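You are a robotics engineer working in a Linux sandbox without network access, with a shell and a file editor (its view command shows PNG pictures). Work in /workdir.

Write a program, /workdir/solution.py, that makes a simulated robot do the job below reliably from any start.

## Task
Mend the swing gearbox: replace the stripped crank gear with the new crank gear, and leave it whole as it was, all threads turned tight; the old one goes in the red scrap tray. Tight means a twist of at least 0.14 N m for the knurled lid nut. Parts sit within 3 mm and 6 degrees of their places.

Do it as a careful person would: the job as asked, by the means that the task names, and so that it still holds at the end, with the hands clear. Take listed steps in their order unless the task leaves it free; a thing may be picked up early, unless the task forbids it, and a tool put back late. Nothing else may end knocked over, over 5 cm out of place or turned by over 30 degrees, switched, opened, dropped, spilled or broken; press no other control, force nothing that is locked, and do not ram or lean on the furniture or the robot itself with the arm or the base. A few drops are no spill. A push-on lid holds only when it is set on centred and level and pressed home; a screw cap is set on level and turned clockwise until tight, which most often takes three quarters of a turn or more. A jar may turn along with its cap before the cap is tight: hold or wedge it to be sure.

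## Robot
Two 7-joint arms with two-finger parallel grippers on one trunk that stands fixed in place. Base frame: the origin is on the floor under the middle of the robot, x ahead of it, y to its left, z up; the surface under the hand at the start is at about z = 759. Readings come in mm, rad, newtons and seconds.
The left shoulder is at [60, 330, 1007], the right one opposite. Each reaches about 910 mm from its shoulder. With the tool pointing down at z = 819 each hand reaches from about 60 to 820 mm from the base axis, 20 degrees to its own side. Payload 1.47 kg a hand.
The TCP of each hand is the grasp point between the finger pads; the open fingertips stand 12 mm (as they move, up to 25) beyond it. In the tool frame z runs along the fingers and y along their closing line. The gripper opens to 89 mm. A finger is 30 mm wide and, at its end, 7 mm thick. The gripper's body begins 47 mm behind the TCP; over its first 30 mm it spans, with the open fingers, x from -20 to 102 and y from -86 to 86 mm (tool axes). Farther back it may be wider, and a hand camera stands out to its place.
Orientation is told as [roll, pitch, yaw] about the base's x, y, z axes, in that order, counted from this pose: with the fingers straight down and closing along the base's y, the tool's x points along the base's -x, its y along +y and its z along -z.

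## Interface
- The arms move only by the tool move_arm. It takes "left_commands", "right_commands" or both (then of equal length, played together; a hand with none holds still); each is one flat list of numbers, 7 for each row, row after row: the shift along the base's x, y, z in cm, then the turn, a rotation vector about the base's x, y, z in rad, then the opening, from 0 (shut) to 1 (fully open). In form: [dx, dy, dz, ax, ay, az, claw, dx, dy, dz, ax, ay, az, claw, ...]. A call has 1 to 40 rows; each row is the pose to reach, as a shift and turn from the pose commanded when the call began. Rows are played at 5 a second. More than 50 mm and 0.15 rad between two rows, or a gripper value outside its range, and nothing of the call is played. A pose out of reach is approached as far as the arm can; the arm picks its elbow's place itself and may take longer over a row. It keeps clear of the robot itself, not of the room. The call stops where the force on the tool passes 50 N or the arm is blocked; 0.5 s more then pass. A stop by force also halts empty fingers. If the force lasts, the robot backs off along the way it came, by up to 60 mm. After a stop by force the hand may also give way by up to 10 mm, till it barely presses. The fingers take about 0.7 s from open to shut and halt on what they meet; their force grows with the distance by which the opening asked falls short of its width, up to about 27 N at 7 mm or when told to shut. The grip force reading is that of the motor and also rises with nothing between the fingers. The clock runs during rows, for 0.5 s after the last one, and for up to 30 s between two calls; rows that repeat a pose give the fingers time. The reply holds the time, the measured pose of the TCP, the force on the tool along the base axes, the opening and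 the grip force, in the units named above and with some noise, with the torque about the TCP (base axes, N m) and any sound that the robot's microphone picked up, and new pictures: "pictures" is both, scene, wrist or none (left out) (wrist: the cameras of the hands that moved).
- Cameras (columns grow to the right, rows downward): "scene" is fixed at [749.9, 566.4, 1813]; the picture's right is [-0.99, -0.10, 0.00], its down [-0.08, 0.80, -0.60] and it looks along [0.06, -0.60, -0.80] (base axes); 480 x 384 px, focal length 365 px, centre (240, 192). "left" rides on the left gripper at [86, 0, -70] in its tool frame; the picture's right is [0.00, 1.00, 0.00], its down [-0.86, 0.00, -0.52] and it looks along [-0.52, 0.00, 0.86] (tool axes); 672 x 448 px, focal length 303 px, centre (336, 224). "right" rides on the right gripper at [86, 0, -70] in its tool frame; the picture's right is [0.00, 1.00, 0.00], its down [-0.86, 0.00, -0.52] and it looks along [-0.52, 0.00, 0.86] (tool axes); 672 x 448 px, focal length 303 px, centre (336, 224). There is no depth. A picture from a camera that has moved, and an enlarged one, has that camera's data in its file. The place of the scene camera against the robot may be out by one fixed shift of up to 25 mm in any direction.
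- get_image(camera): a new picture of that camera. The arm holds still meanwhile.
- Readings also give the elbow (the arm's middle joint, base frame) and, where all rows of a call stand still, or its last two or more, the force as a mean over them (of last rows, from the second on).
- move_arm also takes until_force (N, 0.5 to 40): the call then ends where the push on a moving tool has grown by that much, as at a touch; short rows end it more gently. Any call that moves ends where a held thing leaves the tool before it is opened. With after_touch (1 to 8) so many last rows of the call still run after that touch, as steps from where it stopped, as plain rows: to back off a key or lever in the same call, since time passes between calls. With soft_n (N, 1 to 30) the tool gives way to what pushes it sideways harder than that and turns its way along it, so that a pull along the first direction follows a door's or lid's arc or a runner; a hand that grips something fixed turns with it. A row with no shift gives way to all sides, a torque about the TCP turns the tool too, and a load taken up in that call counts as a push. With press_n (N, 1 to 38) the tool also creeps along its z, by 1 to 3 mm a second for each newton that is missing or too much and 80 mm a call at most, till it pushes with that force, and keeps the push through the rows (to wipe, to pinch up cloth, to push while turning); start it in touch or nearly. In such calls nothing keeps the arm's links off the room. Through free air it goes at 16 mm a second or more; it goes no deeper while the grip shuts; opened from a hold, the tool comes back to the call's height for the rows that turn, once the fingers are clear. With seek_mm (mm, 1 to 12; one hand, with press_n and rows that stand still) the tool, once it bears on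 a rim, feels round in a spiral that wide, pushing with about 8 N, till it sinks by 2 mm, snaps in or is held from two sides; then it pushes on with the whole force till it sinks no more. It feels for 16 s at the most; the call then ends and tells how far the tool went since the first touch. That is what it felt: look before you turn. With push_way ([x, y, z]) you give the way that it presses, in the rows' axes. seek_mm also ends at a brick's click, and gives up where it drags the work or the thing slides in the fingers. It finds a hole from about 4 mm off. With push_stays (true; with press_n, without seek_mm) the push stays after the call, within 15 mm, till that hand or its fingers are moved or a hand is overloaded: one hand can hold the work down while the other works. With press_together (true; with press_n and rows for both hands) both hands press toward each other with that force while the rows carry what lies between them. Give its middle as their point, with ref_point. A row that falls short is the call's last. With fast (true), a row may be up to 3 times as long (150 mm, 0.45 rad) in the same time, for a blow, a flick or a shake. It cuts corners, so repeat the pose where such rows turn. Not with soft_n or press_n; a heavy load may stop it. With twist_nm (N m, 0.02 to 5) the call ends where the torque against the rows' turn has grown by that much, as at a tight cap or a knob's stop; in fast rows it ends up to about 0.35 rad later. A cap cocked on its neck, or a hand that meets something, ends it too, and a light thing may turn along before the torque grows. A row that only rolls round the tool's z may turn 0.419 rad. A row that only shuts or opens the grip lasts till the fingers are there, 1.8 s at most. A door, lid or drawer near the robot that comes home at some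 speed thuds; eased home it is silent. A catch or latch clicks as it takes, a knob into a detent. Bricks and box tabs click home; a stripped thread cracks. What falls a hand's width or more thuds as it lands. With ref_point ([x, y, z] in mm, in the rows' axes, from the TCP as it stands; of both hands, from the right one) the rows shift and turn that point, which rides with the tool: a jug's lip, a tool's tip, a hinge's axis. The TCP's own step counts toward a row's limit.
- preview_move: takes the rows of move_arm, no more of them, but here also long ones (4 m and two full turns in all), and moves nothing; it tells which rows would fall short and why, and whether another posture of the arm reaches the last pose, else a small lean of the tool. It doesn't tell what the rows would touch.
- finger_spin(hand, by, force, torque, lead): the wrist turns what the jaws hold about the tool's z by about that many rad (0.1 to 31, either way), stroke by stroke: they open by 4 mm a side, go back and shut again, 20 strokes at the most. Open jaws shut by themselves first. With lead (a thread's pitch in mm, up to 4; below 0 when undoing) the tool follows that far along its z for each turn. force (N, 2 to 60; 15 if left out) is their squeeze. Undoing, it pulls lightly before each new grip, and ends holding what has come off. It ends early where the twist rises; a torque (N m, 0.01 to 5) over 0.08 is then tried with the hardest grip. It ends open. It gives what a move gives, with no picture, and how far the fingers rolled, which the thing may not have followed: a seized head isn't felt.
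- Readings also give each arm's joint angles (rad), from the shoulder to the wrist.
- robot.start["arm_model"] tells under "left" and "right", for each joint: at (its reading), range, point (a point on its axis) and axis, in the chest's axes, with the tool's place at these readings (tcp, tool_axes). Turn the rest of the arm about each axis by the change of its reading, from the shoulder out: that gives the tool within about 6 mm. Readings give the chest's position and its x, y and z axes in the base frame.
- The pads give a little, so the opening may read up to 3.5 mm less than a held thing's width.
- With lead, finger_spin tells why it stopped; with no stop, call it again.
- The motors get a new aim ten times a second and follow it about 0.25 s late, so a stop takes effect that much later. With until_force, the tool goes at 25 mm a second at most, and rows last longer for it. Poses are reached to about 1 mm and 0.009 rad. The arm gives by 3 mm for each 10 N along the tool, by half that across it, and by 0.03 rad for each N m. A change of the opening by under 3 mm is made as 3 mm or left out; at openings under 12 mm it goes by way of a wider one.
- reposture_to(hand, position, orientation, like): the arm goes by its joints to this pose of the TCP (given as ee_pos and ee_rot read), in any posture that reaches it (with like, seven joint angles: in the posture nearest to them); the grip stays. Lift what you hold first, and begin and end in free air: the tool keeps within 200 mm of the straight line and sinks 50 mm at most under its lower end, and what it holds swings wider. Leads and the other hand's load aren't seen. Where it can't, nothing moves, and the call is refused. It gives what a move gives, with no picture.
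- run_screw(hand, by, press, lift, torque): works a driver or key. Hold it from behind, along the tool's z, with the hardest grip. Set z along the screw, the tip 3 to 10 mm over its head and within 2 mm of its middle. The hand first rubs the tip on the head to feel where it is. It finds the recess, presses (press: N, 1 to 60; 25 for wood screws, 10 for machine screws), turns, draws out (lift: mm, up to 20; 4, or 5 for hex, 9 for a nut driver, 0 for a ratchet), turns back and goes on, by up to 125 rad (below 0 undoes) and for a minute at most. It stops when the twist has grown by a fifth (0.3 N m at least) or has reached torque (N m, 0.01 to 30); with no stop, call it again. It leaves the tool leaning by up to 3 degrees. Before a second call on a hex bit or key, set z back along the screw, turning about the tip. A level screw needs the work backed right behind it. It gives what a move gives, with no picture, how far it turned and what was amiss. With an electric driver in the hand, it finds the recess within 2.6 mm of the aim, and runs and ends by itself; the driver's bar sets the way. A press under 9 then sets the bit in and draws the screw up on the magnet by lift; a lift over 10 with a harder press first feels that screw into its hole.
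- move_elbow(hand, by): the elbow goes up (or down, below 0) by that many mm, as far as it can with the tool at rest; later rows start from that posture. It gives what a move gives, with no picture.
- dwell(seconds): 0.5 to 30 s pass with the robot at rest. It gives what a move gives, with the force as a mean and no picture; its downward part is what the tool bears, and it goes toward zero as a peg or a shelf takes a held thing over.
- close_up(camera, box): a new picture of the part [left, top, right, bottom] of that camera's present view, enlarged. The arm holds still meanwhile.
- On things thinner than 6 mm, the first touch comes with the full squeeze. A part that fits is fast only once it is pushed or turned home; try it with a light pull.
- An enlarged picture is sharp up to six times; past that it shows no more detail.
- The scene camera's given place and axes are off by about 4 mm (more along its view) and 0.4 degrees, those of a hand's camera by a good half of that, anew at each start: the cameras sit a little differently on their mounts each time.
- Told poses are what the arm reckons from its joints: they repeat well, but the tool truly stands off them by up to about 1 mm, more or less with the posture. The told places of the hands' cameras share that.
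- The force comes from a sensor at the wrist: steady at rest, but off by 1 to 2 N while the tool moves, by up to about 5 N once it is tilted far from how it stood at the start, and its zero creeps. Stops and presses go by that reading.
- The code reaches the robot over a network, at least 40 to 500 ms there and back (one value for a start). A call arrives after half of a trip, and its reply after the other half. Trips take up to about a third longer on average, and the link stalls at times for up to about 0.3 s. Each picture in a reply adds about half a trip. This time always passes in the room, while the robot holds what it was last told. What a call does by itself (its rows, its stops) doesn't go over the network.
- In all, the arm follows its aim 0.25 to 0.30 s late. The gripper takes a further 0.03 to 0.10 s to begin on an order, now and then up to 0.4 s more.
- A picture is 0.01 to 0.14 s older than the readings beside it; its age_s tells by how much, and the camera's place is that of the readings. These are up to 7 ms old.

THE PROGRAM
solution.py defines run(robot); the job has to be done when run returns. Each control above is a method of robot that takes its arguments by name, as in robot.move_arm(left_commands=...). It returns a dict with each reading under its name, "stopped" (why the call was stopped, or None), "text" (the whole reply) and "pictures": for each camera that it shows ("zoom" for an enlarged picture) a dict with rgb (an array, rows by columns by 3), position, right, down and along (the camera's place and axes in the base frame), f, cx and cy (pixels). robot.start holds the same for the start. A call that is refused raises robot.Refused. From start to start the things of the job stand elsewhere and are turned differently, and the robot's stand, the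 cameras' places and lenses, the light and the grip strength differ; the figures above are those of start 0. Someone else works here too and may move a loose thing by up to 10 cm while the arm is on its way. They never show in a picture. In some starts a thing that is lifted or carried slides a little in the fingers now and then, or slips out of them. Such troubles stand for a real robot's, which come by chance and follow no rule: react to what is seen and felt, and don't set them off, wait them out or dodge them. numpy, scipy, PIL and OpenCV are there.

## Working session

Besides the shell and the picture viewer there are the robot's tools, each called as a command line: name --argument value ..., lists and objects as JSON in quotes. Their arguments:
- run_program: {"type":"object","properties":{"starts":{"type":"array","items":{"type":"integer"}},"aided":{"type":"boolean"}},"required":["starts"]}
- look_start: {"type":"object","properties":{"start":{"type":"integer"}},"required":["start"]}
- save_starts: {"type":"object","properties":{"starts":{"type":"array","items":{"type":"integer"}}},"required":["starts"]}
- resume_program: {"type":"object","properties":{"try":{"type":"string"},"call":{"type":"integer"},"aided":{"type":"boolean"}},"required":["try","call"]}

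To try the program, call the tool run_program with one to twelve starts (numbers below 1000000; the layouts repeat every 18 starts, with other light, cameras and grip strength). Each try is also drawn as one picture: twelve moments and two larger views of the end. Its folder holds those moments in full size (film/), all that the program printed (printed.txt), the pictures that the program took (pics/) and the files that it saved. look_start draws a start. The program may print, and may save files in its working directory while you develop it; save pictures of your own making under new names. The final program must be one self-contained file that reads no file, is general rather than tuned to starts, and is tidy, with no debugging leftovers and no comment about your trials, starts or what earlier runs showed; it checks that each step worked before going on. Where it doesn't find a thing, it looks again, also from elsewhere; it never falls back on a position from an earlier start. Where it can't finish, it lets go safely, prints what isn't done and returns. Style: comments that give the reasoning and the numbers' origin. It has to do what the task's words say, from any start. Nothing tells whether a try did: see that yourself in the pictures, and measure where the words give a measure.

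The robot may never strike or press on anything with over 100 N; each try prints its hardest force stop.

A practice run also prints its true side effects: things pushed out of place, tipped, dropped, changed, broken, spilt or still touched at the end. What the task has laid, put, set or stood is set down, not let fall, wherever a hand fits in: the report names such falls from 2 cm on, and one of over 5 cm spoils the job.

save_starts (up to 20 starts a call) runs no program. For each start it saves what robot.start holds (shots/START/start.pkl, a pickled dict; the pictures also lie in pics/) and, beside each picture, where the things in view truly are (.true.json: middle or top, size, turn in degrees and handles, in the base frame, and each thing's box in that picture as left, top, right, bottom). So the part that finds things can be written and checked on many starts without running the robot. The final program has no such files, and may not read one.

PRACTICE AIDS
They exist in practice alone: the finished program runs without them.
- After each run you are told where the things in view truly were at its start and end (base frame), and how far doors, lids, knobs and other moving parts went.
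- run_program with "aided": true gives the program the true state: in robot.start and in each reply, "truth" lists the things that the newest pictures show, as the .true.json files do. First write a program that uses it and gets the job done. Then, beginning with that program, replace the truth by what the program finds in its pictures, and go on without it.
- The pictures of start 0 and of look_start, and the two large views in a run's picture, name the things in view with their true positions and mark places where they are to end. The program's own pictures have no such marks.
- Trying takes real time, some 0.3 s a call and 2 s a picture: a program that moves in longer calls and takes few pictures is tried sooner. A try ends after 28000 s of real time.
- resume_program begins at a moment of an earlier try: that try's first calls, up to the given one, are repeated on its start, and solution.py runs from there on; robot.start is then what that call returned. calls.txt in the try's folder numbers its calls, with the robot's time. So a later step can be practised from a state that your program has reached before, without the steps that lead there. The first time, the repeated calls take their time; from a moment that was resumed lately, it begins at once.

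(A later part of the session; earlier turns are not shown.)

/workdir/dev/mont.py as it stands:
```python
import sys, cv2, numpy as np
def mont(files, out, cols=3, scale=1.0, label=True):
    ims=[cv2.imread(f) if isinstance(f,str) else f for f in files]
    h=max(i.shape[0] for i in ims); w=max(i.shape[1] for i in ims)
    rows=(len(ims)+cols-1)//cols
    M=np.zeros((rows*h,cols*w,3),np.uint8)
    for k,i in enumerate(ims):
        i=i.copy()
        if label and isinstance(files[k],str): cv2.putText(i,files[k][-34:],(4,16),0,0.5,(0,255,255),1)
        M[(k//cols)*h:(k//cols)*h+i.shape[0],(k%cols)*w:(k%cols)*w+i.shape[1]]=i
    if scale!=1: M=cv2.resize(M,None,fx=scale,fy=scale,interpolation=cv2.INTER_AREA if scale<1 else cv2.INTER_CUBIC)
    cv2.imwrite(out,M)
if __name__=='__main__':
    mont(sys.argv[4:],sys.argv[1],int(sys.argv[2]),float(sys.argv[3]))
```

View /workdir/v/a.png

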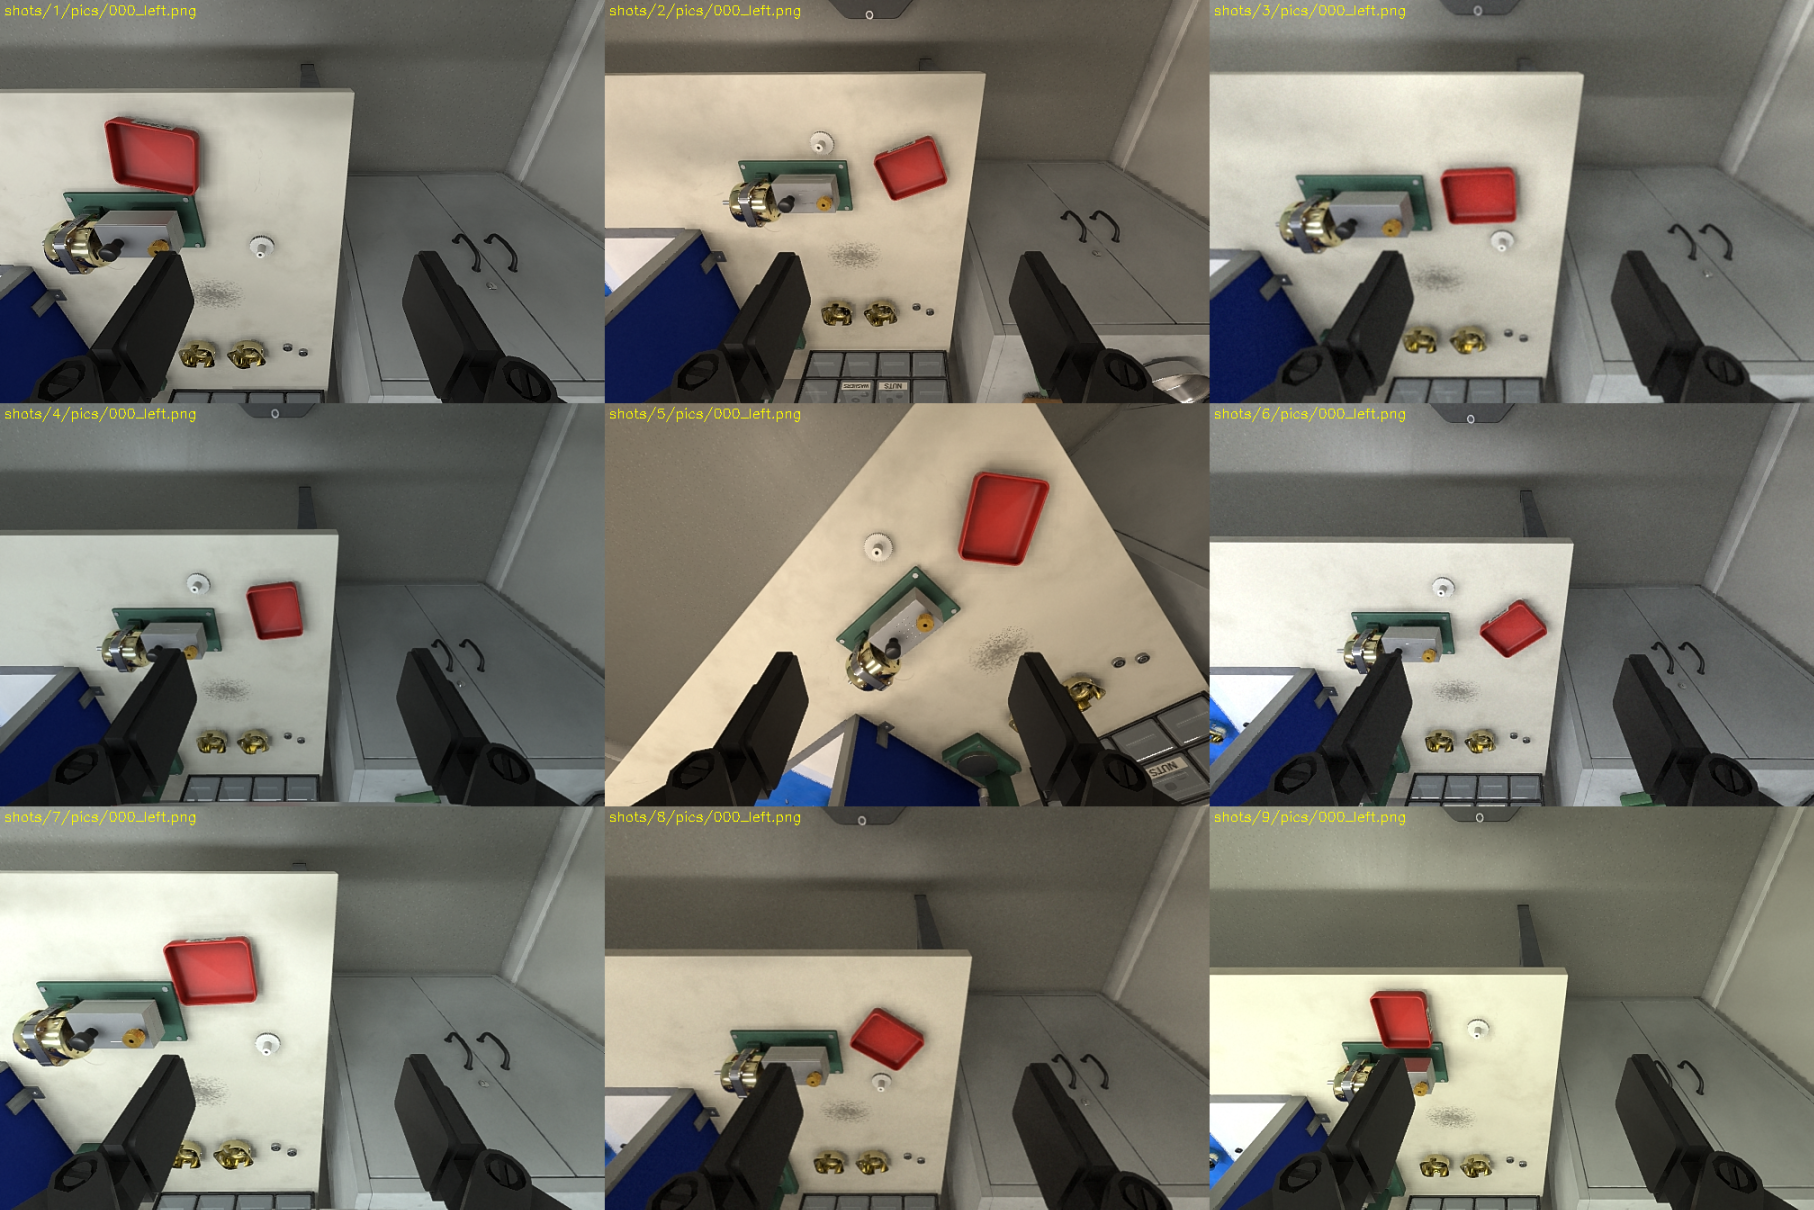

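View /workdir/v/b.png

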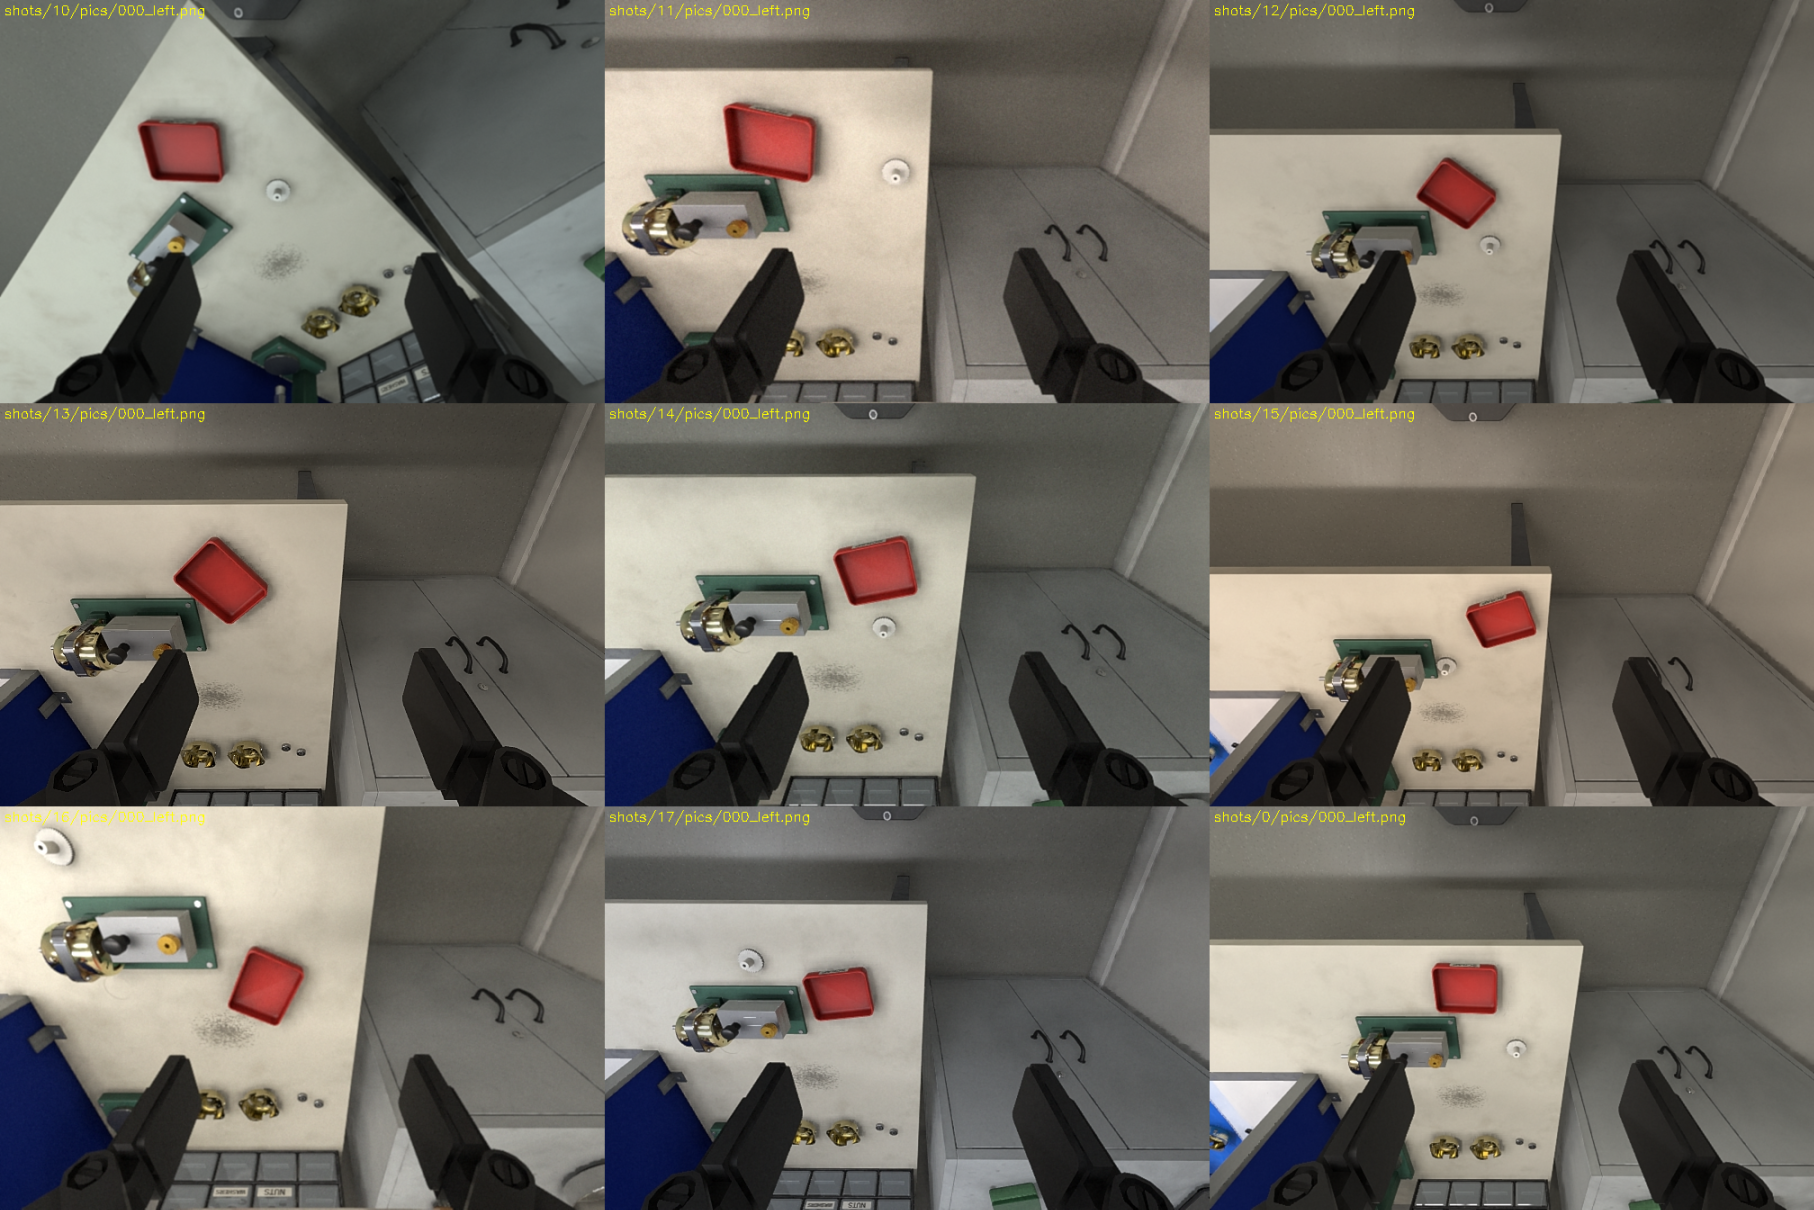

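View /workdir/v/c.png

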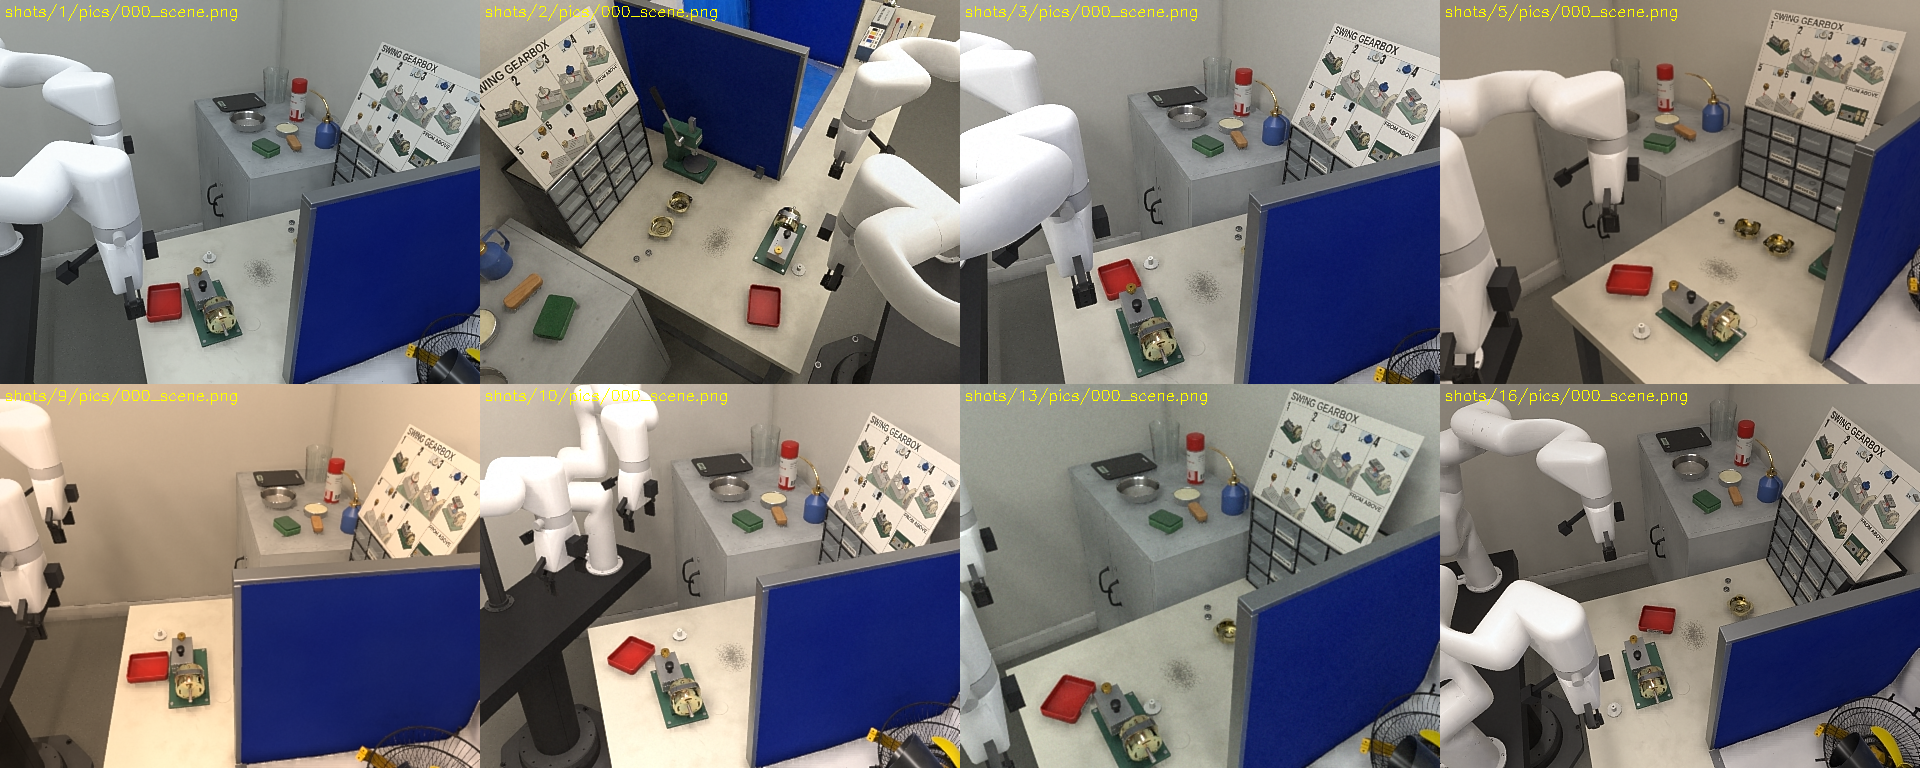

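```bash
cd /workdir; cat > dev/lib0.py <<'E'
import numpy as np, cv2, pickle
from scipy.spatial.transform import Rotation as Rot
R0=np.diag([-1.,1,-1])
class A:
    def __init__(s,robot,hand='left'):
        s.r=robot; s.h=hand; s.last=robot.start
        s.p=np.array(s.last[hand+'_ee_pos'],float); s.R=Rot.from_euler('xyz',s.last[hand+'_ee_rot']); s.g=min(1,s.last[hand+'_width']/88.7)
    def sync(s):
        s.p=np.array(s.last[s.h+'_ee_pos'],float); s.R=Rot.from_euler('xyz',s.last[s.h+'_ee_rot'])
    def go(s,p=None,R=None,g=None,step=40,rstep=0.14,hold=0,**k):
        p=s.p if p is None else np.array(p,float); R=s.R if R is None else R
        if not isinstance(R,Rot): R=Rot.from_euler('xyz',R)
        g=s.g if g is None else g
        d=p-s.p; rv=(R*s.R.inv()).as_rotvec()
        n=int(max(1,np.ceil(np.linalg.norm(d)/step),np.ceil(np.linalg.norm(rv)/rstep)))
        rows=[]
        for i in list(range(1,n+1))+[n]*hold: rows+=list(d*i/n/10)+list(rv*i/n)+[g]
        s.last=s.r.move_arm(**{s.h+'_commands':[float(x) for x in rows]},**k)
        s.p=p; s.R=R; s.g=g
        if s.last['stopped']: s.sync()
        s.show()
        return s.last
    def show(s):
        l=s.last;h=s.h
        print('t',l['clock'],l[h+'_ee_pos'],l[h+'_ee_rot'],'F',l[h+'_ft_force'],'M',l[h+'_moment'],'w',l[h+'_width'],l[h+'_finger_force'],l['stopped'])
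        extra=[x for x in l['text'].split('\n') if not x.startswith(('left_','right_','chest','clock'))]
        if extra: print('    ',extra)
    def pic(s,name,box=None,cam=None):
        cam=cam or s.h
        r=s.r.close_up(camera=cam,box=box) if box else s.r.get_image(camera=cam)
        p=r['pictures']['zoom' if box else cam]
        cv2.imwrite(name+'.png',p['rgb'][:,:,::-1]); pickle.dump(p,open(name+'.pkl','wb'))
        return p
    def truth(s,r=None):
        t=(r or s.last).get('truth')
        t=t['things'] if isinstance(t,dict) else t
        return {o['name']:o for o in t or []}
E
cat > dev/e1.py <<'E'
def run(robot):
    a=A(robot)
    print(robot.start.get('truth'))
    a.go([700,100,1100],[0,-1.0,0])
    print(a.last['text'])
    a.pic('poster')
    a.pic('poster1',[168,112,504,336])
    a.go([800,100,1120],[0,-1.1,0])
    a.pic('posterb')
    a.go([600,100,1100],[0,0,0])
    a.go([610,-42,920],[0,0,0])
    print(a.last['text'])
    a.pic('g1')
    a.pic('g1z',[186,150,486,350])
    print(a.last.get('truth'))
    a.go([640,-42,880],[0,-0.6,0])
    a.pic('g2')
    a.go([647,138,900],[0,0,0])
    a.go([647,138,820],[0,0,0])
    a.pic('n1')
    a.pic('n1z',[256,170,416,277])
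E
cat dev/lib0.py dev/e1.py > solution.py
```

```text
(no output)
```

run_program --starts '[0]' --aided true

```text
start 0: the program ran to its end; ended at 14 s after 15 calls; force stops 0; side effects: none; picture: runs/002_start0/film.png
truly, at the start (base frame, mm): new crank gear middle [647.0, 138.0, 772.0], turned 40.0 degrees; gearbox lid middle [610.0, -42.0, 823.0], turned -90.0 degrees; knurled lid nut middle [610.0, -5.0, 841.0], turned -90.0 degrees; swing knob middle [608.0, -63.0, 847.0], turned -90.0 degrees; swing scrap top [505.0, 47.0, 763.0], turned -92.0 degrees; red scrap tray middle [505.0, 47.0, 771.0], turned -92.0 degrees
truly, at the end (base frame, mm): new crank gear middle [647.0, 138.0, 772.0], turned 40.0 degrees; gearbox lid middle [610.0, -42.0, 823.0], turned -90.0 degrees; knurled lid nut middle [610.0, -5.0, 841.0], turned -90.0 degrees; swing knob middle [608.0, -63.0, 847.0], turned -90.0 degrees; swing scrap top [505.0, 47.0, 763.0], turned -92.0 degrees; red scrap tray middle [505.0, 47.0, 771.0], turned -92.0 degrees; new ball bearing middle [970.0, 150.0, 762.0], turned -90.0 degrees; bare end shield middle [980.0, 60.0, 771.0], turned -70.0 degrees; new ball bearing middle [990.0, 185.0, 762.0], turned -90.0 degrees; bare end shield middle [980.0, -50.0, 771.0], turned -90.0 degrees
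truly, parts that move: press lever turns from 0 (shut) to 115 (open) degrees: -0 at the start, -0 to -0 on the way, -0 at the end; press ram slides from 0 (shut) to 44 (open) mm: -0 at the start, -0 to -0 on the way, -0 at the end
left_joint angles: [0.555, 0.747, 0.068, 1.103, -0.047, 1.293, -2.529]
left_elbow: [260.1, 202.0, 1186.0]
right_ee_pos: [411.8, -212.2, 1079.3]
right_ee_rot: [-0.002, -0.002, -0.002]
right_ft_force: [-0.3, -0.1, -0.2]
right_moment: [0.02, -0.05, 0.0]
right_width: 88.7
right_finger_force: 0.0
right_joint angles: [1.379, -0.579, -0.78, 2.061, -0.398, 1.518, -2.433]
right_elbow: [71.8, -463.9, 1273.1]
left joints allow a turn about the tool's z of: [0.524, -5.934]
chest position: [-0.2, -0.0, 1007.0]
chest axes: [[1.0, -0.0001, 0.0], [0.0001, 1.0, 0.0], [0.0, 0.0, 1.0]]
[{'name': 'new crank gear', 'centre': [647.0, 138.0, 772.0], 'size': [38.0, 38.0, 26.0], 'yaw': 40.0, 'tilt': 0, 'foot_top_z': [759.0, 785.0]}, {'name': 'gearbox lid', 'centre': [610.0, -42.0, 823.0], 'size': [96.0, 56.0, 16.0], 'yaw': -90.0, 'tilt': 0, 'foot_top_z': [815.0, 831.0]}, {'name': 'knurled lid nut', 'centre': [610.0, -5.0, 841.0], 'size': [21.0, 21.0, 20.0], 'yaw': -90.0, 'tilt': 0, 'foot_top_z': [831.0, 851.0]}, {'name': 'swing knob', 'centre': [608.0, -63.0, 847.0], 'size': [22.0, 22.0, 28.0], 'yaw': -90.0, 'tilt': 0, 'foot_top_z': [833.0, 861.0]}, {'name': 'swing scrap', 'top': [505.0, 47.0, 763.0], 'size': [104.0, 84.0], 'yaw': -92.0}, {'name': 'red scrap tray', 'centre': [505.0, 47.0, 771.0], 'size': [110.0, 90.0, 25.0], 'yaw': -92.0, 'tilt': 0, 'foot_top_z': [759.0, 784.0]}, {'name': 'bare end shield', 'centre': [980.0, -50.0, 771.0], 'size': [71.0, 71.0, 24.0], 'yaw': -90.0, 'tilt': 0, 'foot_top_z': [759.0, 783.0]}, {'name': 'bare end shield', 'centre': [980.0,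 60.0, 771.0], 'size': [71.0, 71.0, 24.0], 'yaw': -70.0, 'tilt': 0, 'foot_top_z': [759.0, 783.0]}, {'name': 'new ball bearing', 'centre': [970.0, 150.0, 762.0], 'size': [22.0, 22.0, 7.0], 'yaw': -90.0, 'tilt': 0, 'foot_top_z': [759.0, 766.0]}, {'name': 'press ram', 'centre': [1015.0, -215.0, 923.0], 'moves': 'slides', 'axis': [0.0, 0.0, -1.0], 'now': -0.0, 'shut_open': [0.0, 44.0]}]
t 10.4 [640.3, -41.1, 880.9] [-0.003, -0.602, 0.005] F [-0.2, 0.6, -0.3] M [-0.08, -0.06, -0.04] w 88.7 0.0 None
     ["left joints allow a turn about the tool's z of: [1.222, -6.109]"]
t 12.3 [646.7, 138.0, 899.8] [0.0, -0.002, -0.002] F [-0.1, 0.3, -0.1] M [-0.04, -0.01, 0.0] w 88.7 0.1 None
     ["left joints allow a turn about the tool's z of: [0.349, -6.283]"]
t 13.5 [646.7, 138.8, 819.0] [0.002, 0.0, -0.002] F [-0.1, 0.0, -0.1] M [0.0, 0.0, 0.01] w 88.7 0.0 None
     ["left joints allow a turn about the tool's z of: [0.698, -6.283]"]
```

```bash
cd /workdir; ls runs/002_start0 runs/002_start0/*/ | head -80; cat runs/002_start0/calls.txt | cut -c1-200; head -30 runs/002_start0/printed.txt | cut -c1-300
```

```text
runs/002_start0:
calls.txt
film
film.png
g1.pkl
g1.png
g1z.pkl
g1z.png
g2.pkl
g2.png
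n1.pkl
n1.png
n1z.pkl
n1z.png
pics
poster.pkl
poster.png
poster1.pkl
poster1.png
posterb.pkl
posterb.png
printed.txt
solution.py

runs/002_start0/film/:
00_0s.png
01_0s.png
02_7s.png
03_7s.png
04_7s.png
05_7s.png
06_12s.png
07_12s.png
08_12s.png
09_12s.png
10_14s.png
11_14s.png

runs/002_start0/pics/:
000_left.json
000_left.png
000_right.json
000_right.png
000_scene.json
000_scene.png
002_left.json
002_left.png
003_zoom.json
003_zoom.png
005_left.json
005_left.png
009_left.json
009_left.png
010_zoom.json
010_zoom.png
012_left.json
012_left.png
016_left.json
016_left.png
017_zoom.json
017_zoom.png
1 2.6 s move_arm
2 2.6 s get_image
3 2.8 s close_up
4 4.1 s move_arm
5 4.1 s get_image
6 6.6 s move_arm
7 8.6 s move_arm
8 8.6 s get_image
9 8.8 s close_up
10 10.4 s move_arm
11 10.5 s get_image
12 12.3 s move_arm
13 13.5 s move_arm
14 13.6 s get_image
15 13.7 s close_up
[{'name': 'new crank gear', 'centre': [647.0, 138.0, 772.0], 'size': [38.0, 38.0, 26.0], 'yaw': 40.0, 'tilt': 0, 'foot_top_z': [759.0, 785.0]}, {'name': 'gearbox lid', 'centre': [610.0, -42.0, 823.0], 'size': [96.0, 56.0, 16.0], 'yaw': -90.0, 'tilt': 0, 'foot_top_z': [815.0, 831.0]}, {'name': 'knurl
t 2.6 [699.8, 99.7, 1099.8] [-0.003, -1.0, 0.001] F [-1.0, 0.6, -0.8] M [-0.05, -0.19, -0.08] w 88.7 0.0 None
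     ["left joints allow a turn about the tool's z of: [1.047, -6.283]"]
clock: 2.6
left_ee_pos: [699.8, 99.7, 1099.8]
left_ee_rot: [-0.003, -1.0, 0.001]
left_ft_force: [-1.0, 0.6, -0.8]
left_moment: [-0.05, -0.19, -0.08]
left_width: 88.7
left_finger_force: 0.0
left_joint angles: [0.724, 0.192, -0.4, 1.836, -0.955, 0.29, -1.958]
left_elbow: [151.1, 277.0, 1285.2]
right_ee_pos: [411.8, -212.0, 1079.3]
right_ee_rot: [-0.002, -0.002, 0.0]
right_ft_force: [-0.2, -0.1, 0.1]
right_moment: [0.01, -0.03, -0.01]
right_width: 88.7
right_finger_force: 0.1
right_joint angles: [1.379, -0.579, -0.78, 2.061, -0.398, 1.518, -2.433]
right_elbow: [71.8, -463.9, 1273.1]
left joints allow a turn about the tool's z of: [1.047, -6.283]
chest position: [-0.2, -0.0, 1007.0]
chest axes: [[1.0, -0.0001, 0.0], [0.0001, 1.0, 0.0], [0.0, 0.0, 1.0]]
t 4.1 [799.7, 100.0, 1120.2] [-0.007, -1.101, 0.009] F [-1.0, 0.6, -0.5] M [-0.05, -0.15, -0.08] w 88.7 0.0 None
     ["left joints allow a turn about the tool's z of: [1.047, -6.283]"]
t 6.6 [599.5, 99.9, 1099.7] [0.0, 0.0, -0.007] F [0.1, -0.1, -0.1] M [0.02, 0.02, 0.01] w 88.7 0.1 None
     ["left joints allow a turn about the tool's z of: [0.349, -6.109]"]
t 8.6 [609.7, -41.9, 919.4] [0.002, 0.002, -0.005] F [0.0, 0.0, -0.3] M [0.0, -0.01, 0.0] w 88.7 0.0 None
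     ["left joints allow a turn about the tool's z of: [0.524, -5.934]"]
clock: 8.6
```

View /workdir/runs/002_start0/film.png

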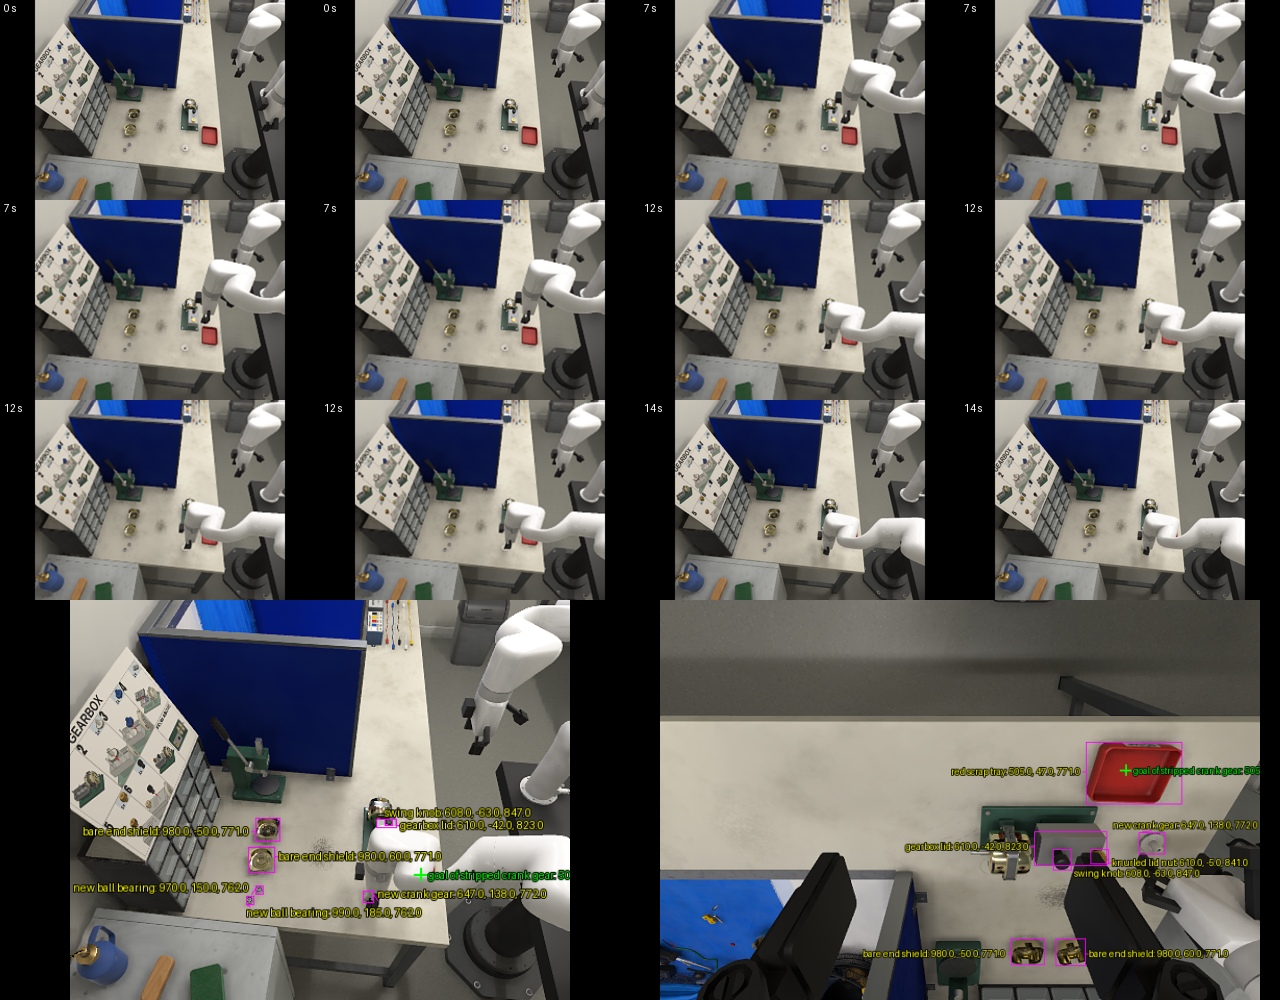

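```bash
cd /workdir/runs/002_start0; python3 ../../dev/mont.py ../../v/a.png 3 1 posterb.png poster1.png g1.png g1z.png g2.png n1z.png; python3 -c "
import pickle
for n in ['g1','g1z']:
    p=pickle.load(open(n+'.pkl','rb')); print({k:(v if k!='rgb' else v.shape) for k,v in p.items()})"
```

```text
{'position': array([523. , -41.4, 990.8]), 'right': array([4.2e-03, 1.0e+00, 9.0e-04]), 'down': array([ 0.857 , -0.0041,  0.5152]), 'along': array([ 0.5152, -0.0014, -0.857 ]), 'f': 303.2, 'cx': 336.0, 'cy': 224.0, 'age_s': 0.035, 'rgb': (448, 672, 3)}
{'position': array([523. , -41.4, 991.2]), 'right': array([4.e-03, 1.e+00, 2.e-04]), 'down': array([ 0.8566, -0.0035,  0.516 ]), 'along': array([ 0.516 , -0.0019, -0.8566]), 'f': 679.1, 'cx': 336.0, 'cy': 165.8, 'age_s': 0.031, 'rgb': (448, 672, 3)}
```

View /workdir/v/a.png

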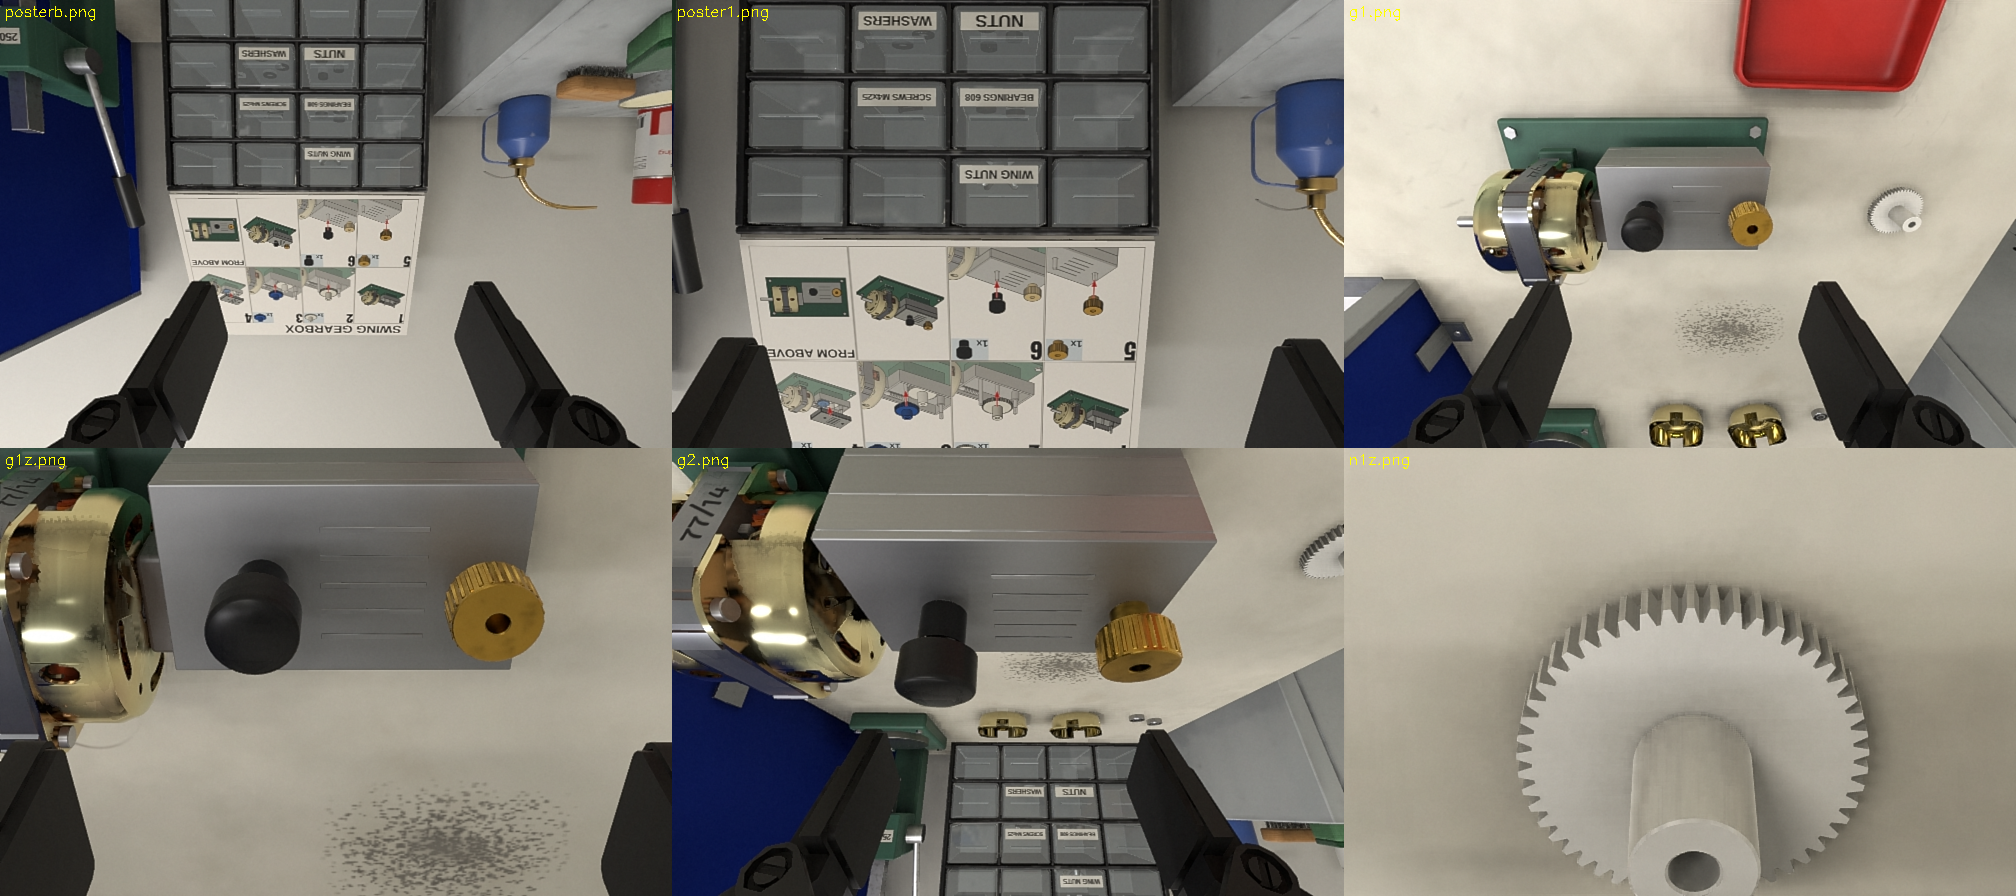

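```bash
cd /workdir; cat > dev/e1.py <<'E'
def run(robot):
    a=A(robot)
    a.go([700,100,1150],[0,-1.0,0])
    a.go([850,85,1230],[0,-1.35,0])
    p=a.pic('poster')
    a.go([900,85,1230],[0,-1.35,0])
    p=a.pic('poster2')
E
cat dev/lib0.py dev/e1.py > solution.py
```

```text
(no output)
```

run_program --starts '[0]' --aided true

```text
start 0: the program ran to its end; ended at 7 s after 5 calls; force stops 0; side effects: none; picture: runs/003_start0/film.png
truly, at the start (base frame, mm): new crank gear middle [647.0, 138.0, 772.0], turned 40.0 degrees; gearbox lid middle [610.0, -42.0, 823.0], turned -90.0 degrees; knurled lid nut middle [610.0, -5.0, 841.0], turned -90.0 degrees; swing knob middle [608.0, -63.0, 847.0], turned -90.0 degrees; swing scrap top [505.0, 47.0, 763.0], turned -92.0 degrees; red scrap tray middle [505.0, 47.0, 771.0], turned -92.0 degrees
truly, at the end (base frame, mm): new crank gear middle [647.0, 138.0, 772.0], turned 40.0 degrees; gearbox lid middle [610.0, -42.0, 823.0], turned -90.0 degrees; knurled lid nut middle [610.0, -5.0, 841.0], turned -90.0 degrees; swing knob middle [608.0, -63.0, 847.0], turned -90.0 degrees; swing scrap top [505.0, 47.0, 763.0], turned -92.0 degrees; swing gearbox leaflet middle [1234.0, 40.0, 1193.0], turned -90.0 degrees; press lever middle [1082.0, -179.0, 1011.0], turned to -0.0 degrees (shut 0.0, open 115.0); top second small parts rack drawer middle [1240.0, 88.0, 1007.0], slid to 0.0 (shut 0.0, open 125.0); red scrap tray middle [505.0, 47.0, 771.0], turned -92.0 degrees; top third small parts rack drawer middle [1240.0, -9.0, 1007.0], slid to 0.0 (shut 0.0, open 125.0); top left small parts rack drawer middle [1240.0, 185.0, 1007.0], slid to 0.0 (shut 0.0, open 125.0); press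 ram middle [1015.0, -215.0, 923.0], slid to -0.0 (shut 0.0, open 44.0)
truly, parts that move: press lever turns from 0 (shut) to 115 (open) degrees: -0 at the start, -0 to -0 on the way, -0 at the end; top second small parts rack drawer slides from 0 (shut) to 125 (open) mm: 0 at the start, 0 to 0 on the way, 0 at the end; top third small parts rack drawer slides from 0 (shut) to 125 (open) mm: 0 at the start, 0 to 0 on the way, 0 at the end; top left small parts rack drawer slides from 0 (shut) to 125 (open) mm: 0 at the start, 0 to 0 on the way, 0 at the end; press ram slides from 0 (shut) to 44 (open) mm: -0 at the start, -0 to -0 on the way, -0 at the end
t 3.2 [699.6, 101.5, 1149.8] [0.009, -1.0, -0.009] F [-0.9, 0.5, -0.7] M [-0.05, -0.17, -0.07] w 88.7 0.0 None
     ["left joints allow a turn about the tool's z of: [0.873, -6.283]"]
t 5.7 [849.7, 85.0, 1229.8] [0.014, -1.349, -0.016] F [-1.5, 0.3, -1.0] M [-0.02, -0.19, -0.04] w 88.7 0.0 None
     ["left joints allow a turn about the tool's z of: [1.047, -6.283]"]
t 7.0 [891.5, 84.5, 1229.3] [0.01, -1.347, -0.014] F [-1.5, 0.0, -0.9] M [0.0, -0.19, -0.01] w 88.7 0.0 None
     ['left hand out of reach, approached as far as the arm can: row 2 (row 2: the arm is stretched; short by 8.0 mm and 0.0 rad)', "left joints allow a turn about the tool's z of: [0.698, -5.76]"]
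```

```bash
cd /workdir; cat > dev/e1.py <<'E'
def run(robot):
    a=A(robot)
    a.go([700,100,1150],[0,-1.0,0])
    a.go([880,45,1230],[0,-1.1,0])
    p=a.pic('poster')
    def px(P):
        d=np.array(P)-p['position']; z=d@p['along']
        return p['cx']+p['f']*(d@p['right'])/z, p['cy']+p['f']*(d@p['down'])/z
    u,v=px([1234,40,1193]); print(u,v)
    for i,du in enumerate([-95,0,95]):
        for j,dv in enumerate([-50,40]):
            a.pic(f'p{j}{i}',[int(u+du-75),int(v+dv-50),int(u+du+75),int(v+dv+50)])
E
cat dev/lib0.py dev/e1.py > solution.py
```

```text
(no output)
```

run_program --starts '[0]' --aided true

```text
start 0: the program ran to its end; ended at 7 s after 9 calls; force stops 0; side effects: none; picture: runs/004_start0/film.png
truly, at the start (base frame, mm): new crank gear middle [647.0, 138.0, 772.0], turned 40.0 degrees; gearbox lid middle [610.0, -42.0, 823.0], turned -90.0 degrees; knurled lid nut middle [610.0, -5.0, 841.0], turned -90.0 degrees; swing knob middle [608.0, -63.0, 847.0], turned -90.0 degrees; swing scrap top [505.0, 47.0, 763.0], turned -92.0 degrees; red scrap tray middle [505.0, 47.0, 771.0], turned -92.0 degrees
truly, at the end (base frame, mm): new crank gear middle [647.0, 138.0, 772.0], turned 40.0 degrees; gearbox lid middle [610.0, -42.0, 823.0], turned -90.0 degrees; knurled lid nut middle [610.0, -5.0, 841.0], turned -90.0 degrees; swing knob middle [608.0, -63.0, 847.0], turned -90.0 degrees; swing scrap top [505.0, 47.0, 763.0], turned -92.0 degrees; swing gearbox leaflet middle [1234.0, 40.0, 1193.0], turned -90.0 degrees; press lever middle [1082.0, -179.0, 1011.0], turned to -0.0 degrees (shut 0.0, open 115.0); red scrap tray middle [505.0, 47.0, 771.0], turned -92.0 degrees; wing nut middle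 [1207.0, 89.0, 999.0], turned -90.0 degrees; press ram middle [1015.0, -215.0, 923.0], slid to -0.0 (shut 0.0, open 44.0); top second small parts rack drawer middle [1240.0, 88.0, 1007.0], slid to 0.0 (shut 0.0, open 125.0); top third small parts rack drawer middle [1240.0, -9.0, 1007.0], slid to 0.0 (shut 0.0, open 125.0)
truly, parts that move: press lever turns from 0 (shut) to 115 (open) degrees: -0 at the start, -0 to -0 on the way, -0 at the end; press ram slides from 0 (shut) to 44 (open) mm: -0 at the start, -0 to -0 on the way, -0 at the end; top second small parts rack drawer slides from 0 (shut) to 125 (open) mm: 0 at the start, 0 to 0 on the way, 0 at the end; top third small parts rack drawer slides from 0 (shut) to 125 (open) mm: 0 at the start, 0 to 0 on the way, 0 at the end
t 3.2 [699.6, 101.5, 1149.8] [0.009, -1.0, -0.009] F [-0.9, 0.5, -0.7] M [-0.05, -0.17, -0.07] w 88.7 0.0 None
     ["left joints allow a turn about the tool's z of: [0.873, -6.283]"]
t 6.1 [851.1, 53.8, 1214.7] [0.002, -1.084, -0.004] F [-1.3, 0.3, -0.6] M [-0.03, -0.18, -0.04] w 88.7 0.0 None
     ['left hand out of reach, approached as far as the arm can: row 6 (row 6: the arm is stretched; short by 33.0 mm and 0.017 rad)', "left joints allow a turn about the tool's z of: [0.349, -5.76]"]
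327.95313107158626 219.6821984623656
```

```bash
cd /workdir/runs/004_start0; python3 ../../dev/mont.py ../../v/a.png 3 1 p0?.png p1?.png; python3 -c "
import cv2
i=cv2.imread('../../v/a.png'); cv2.imwrite('../../v/a.png',i[::-1,::-1])"
```

```text
(no output)
```

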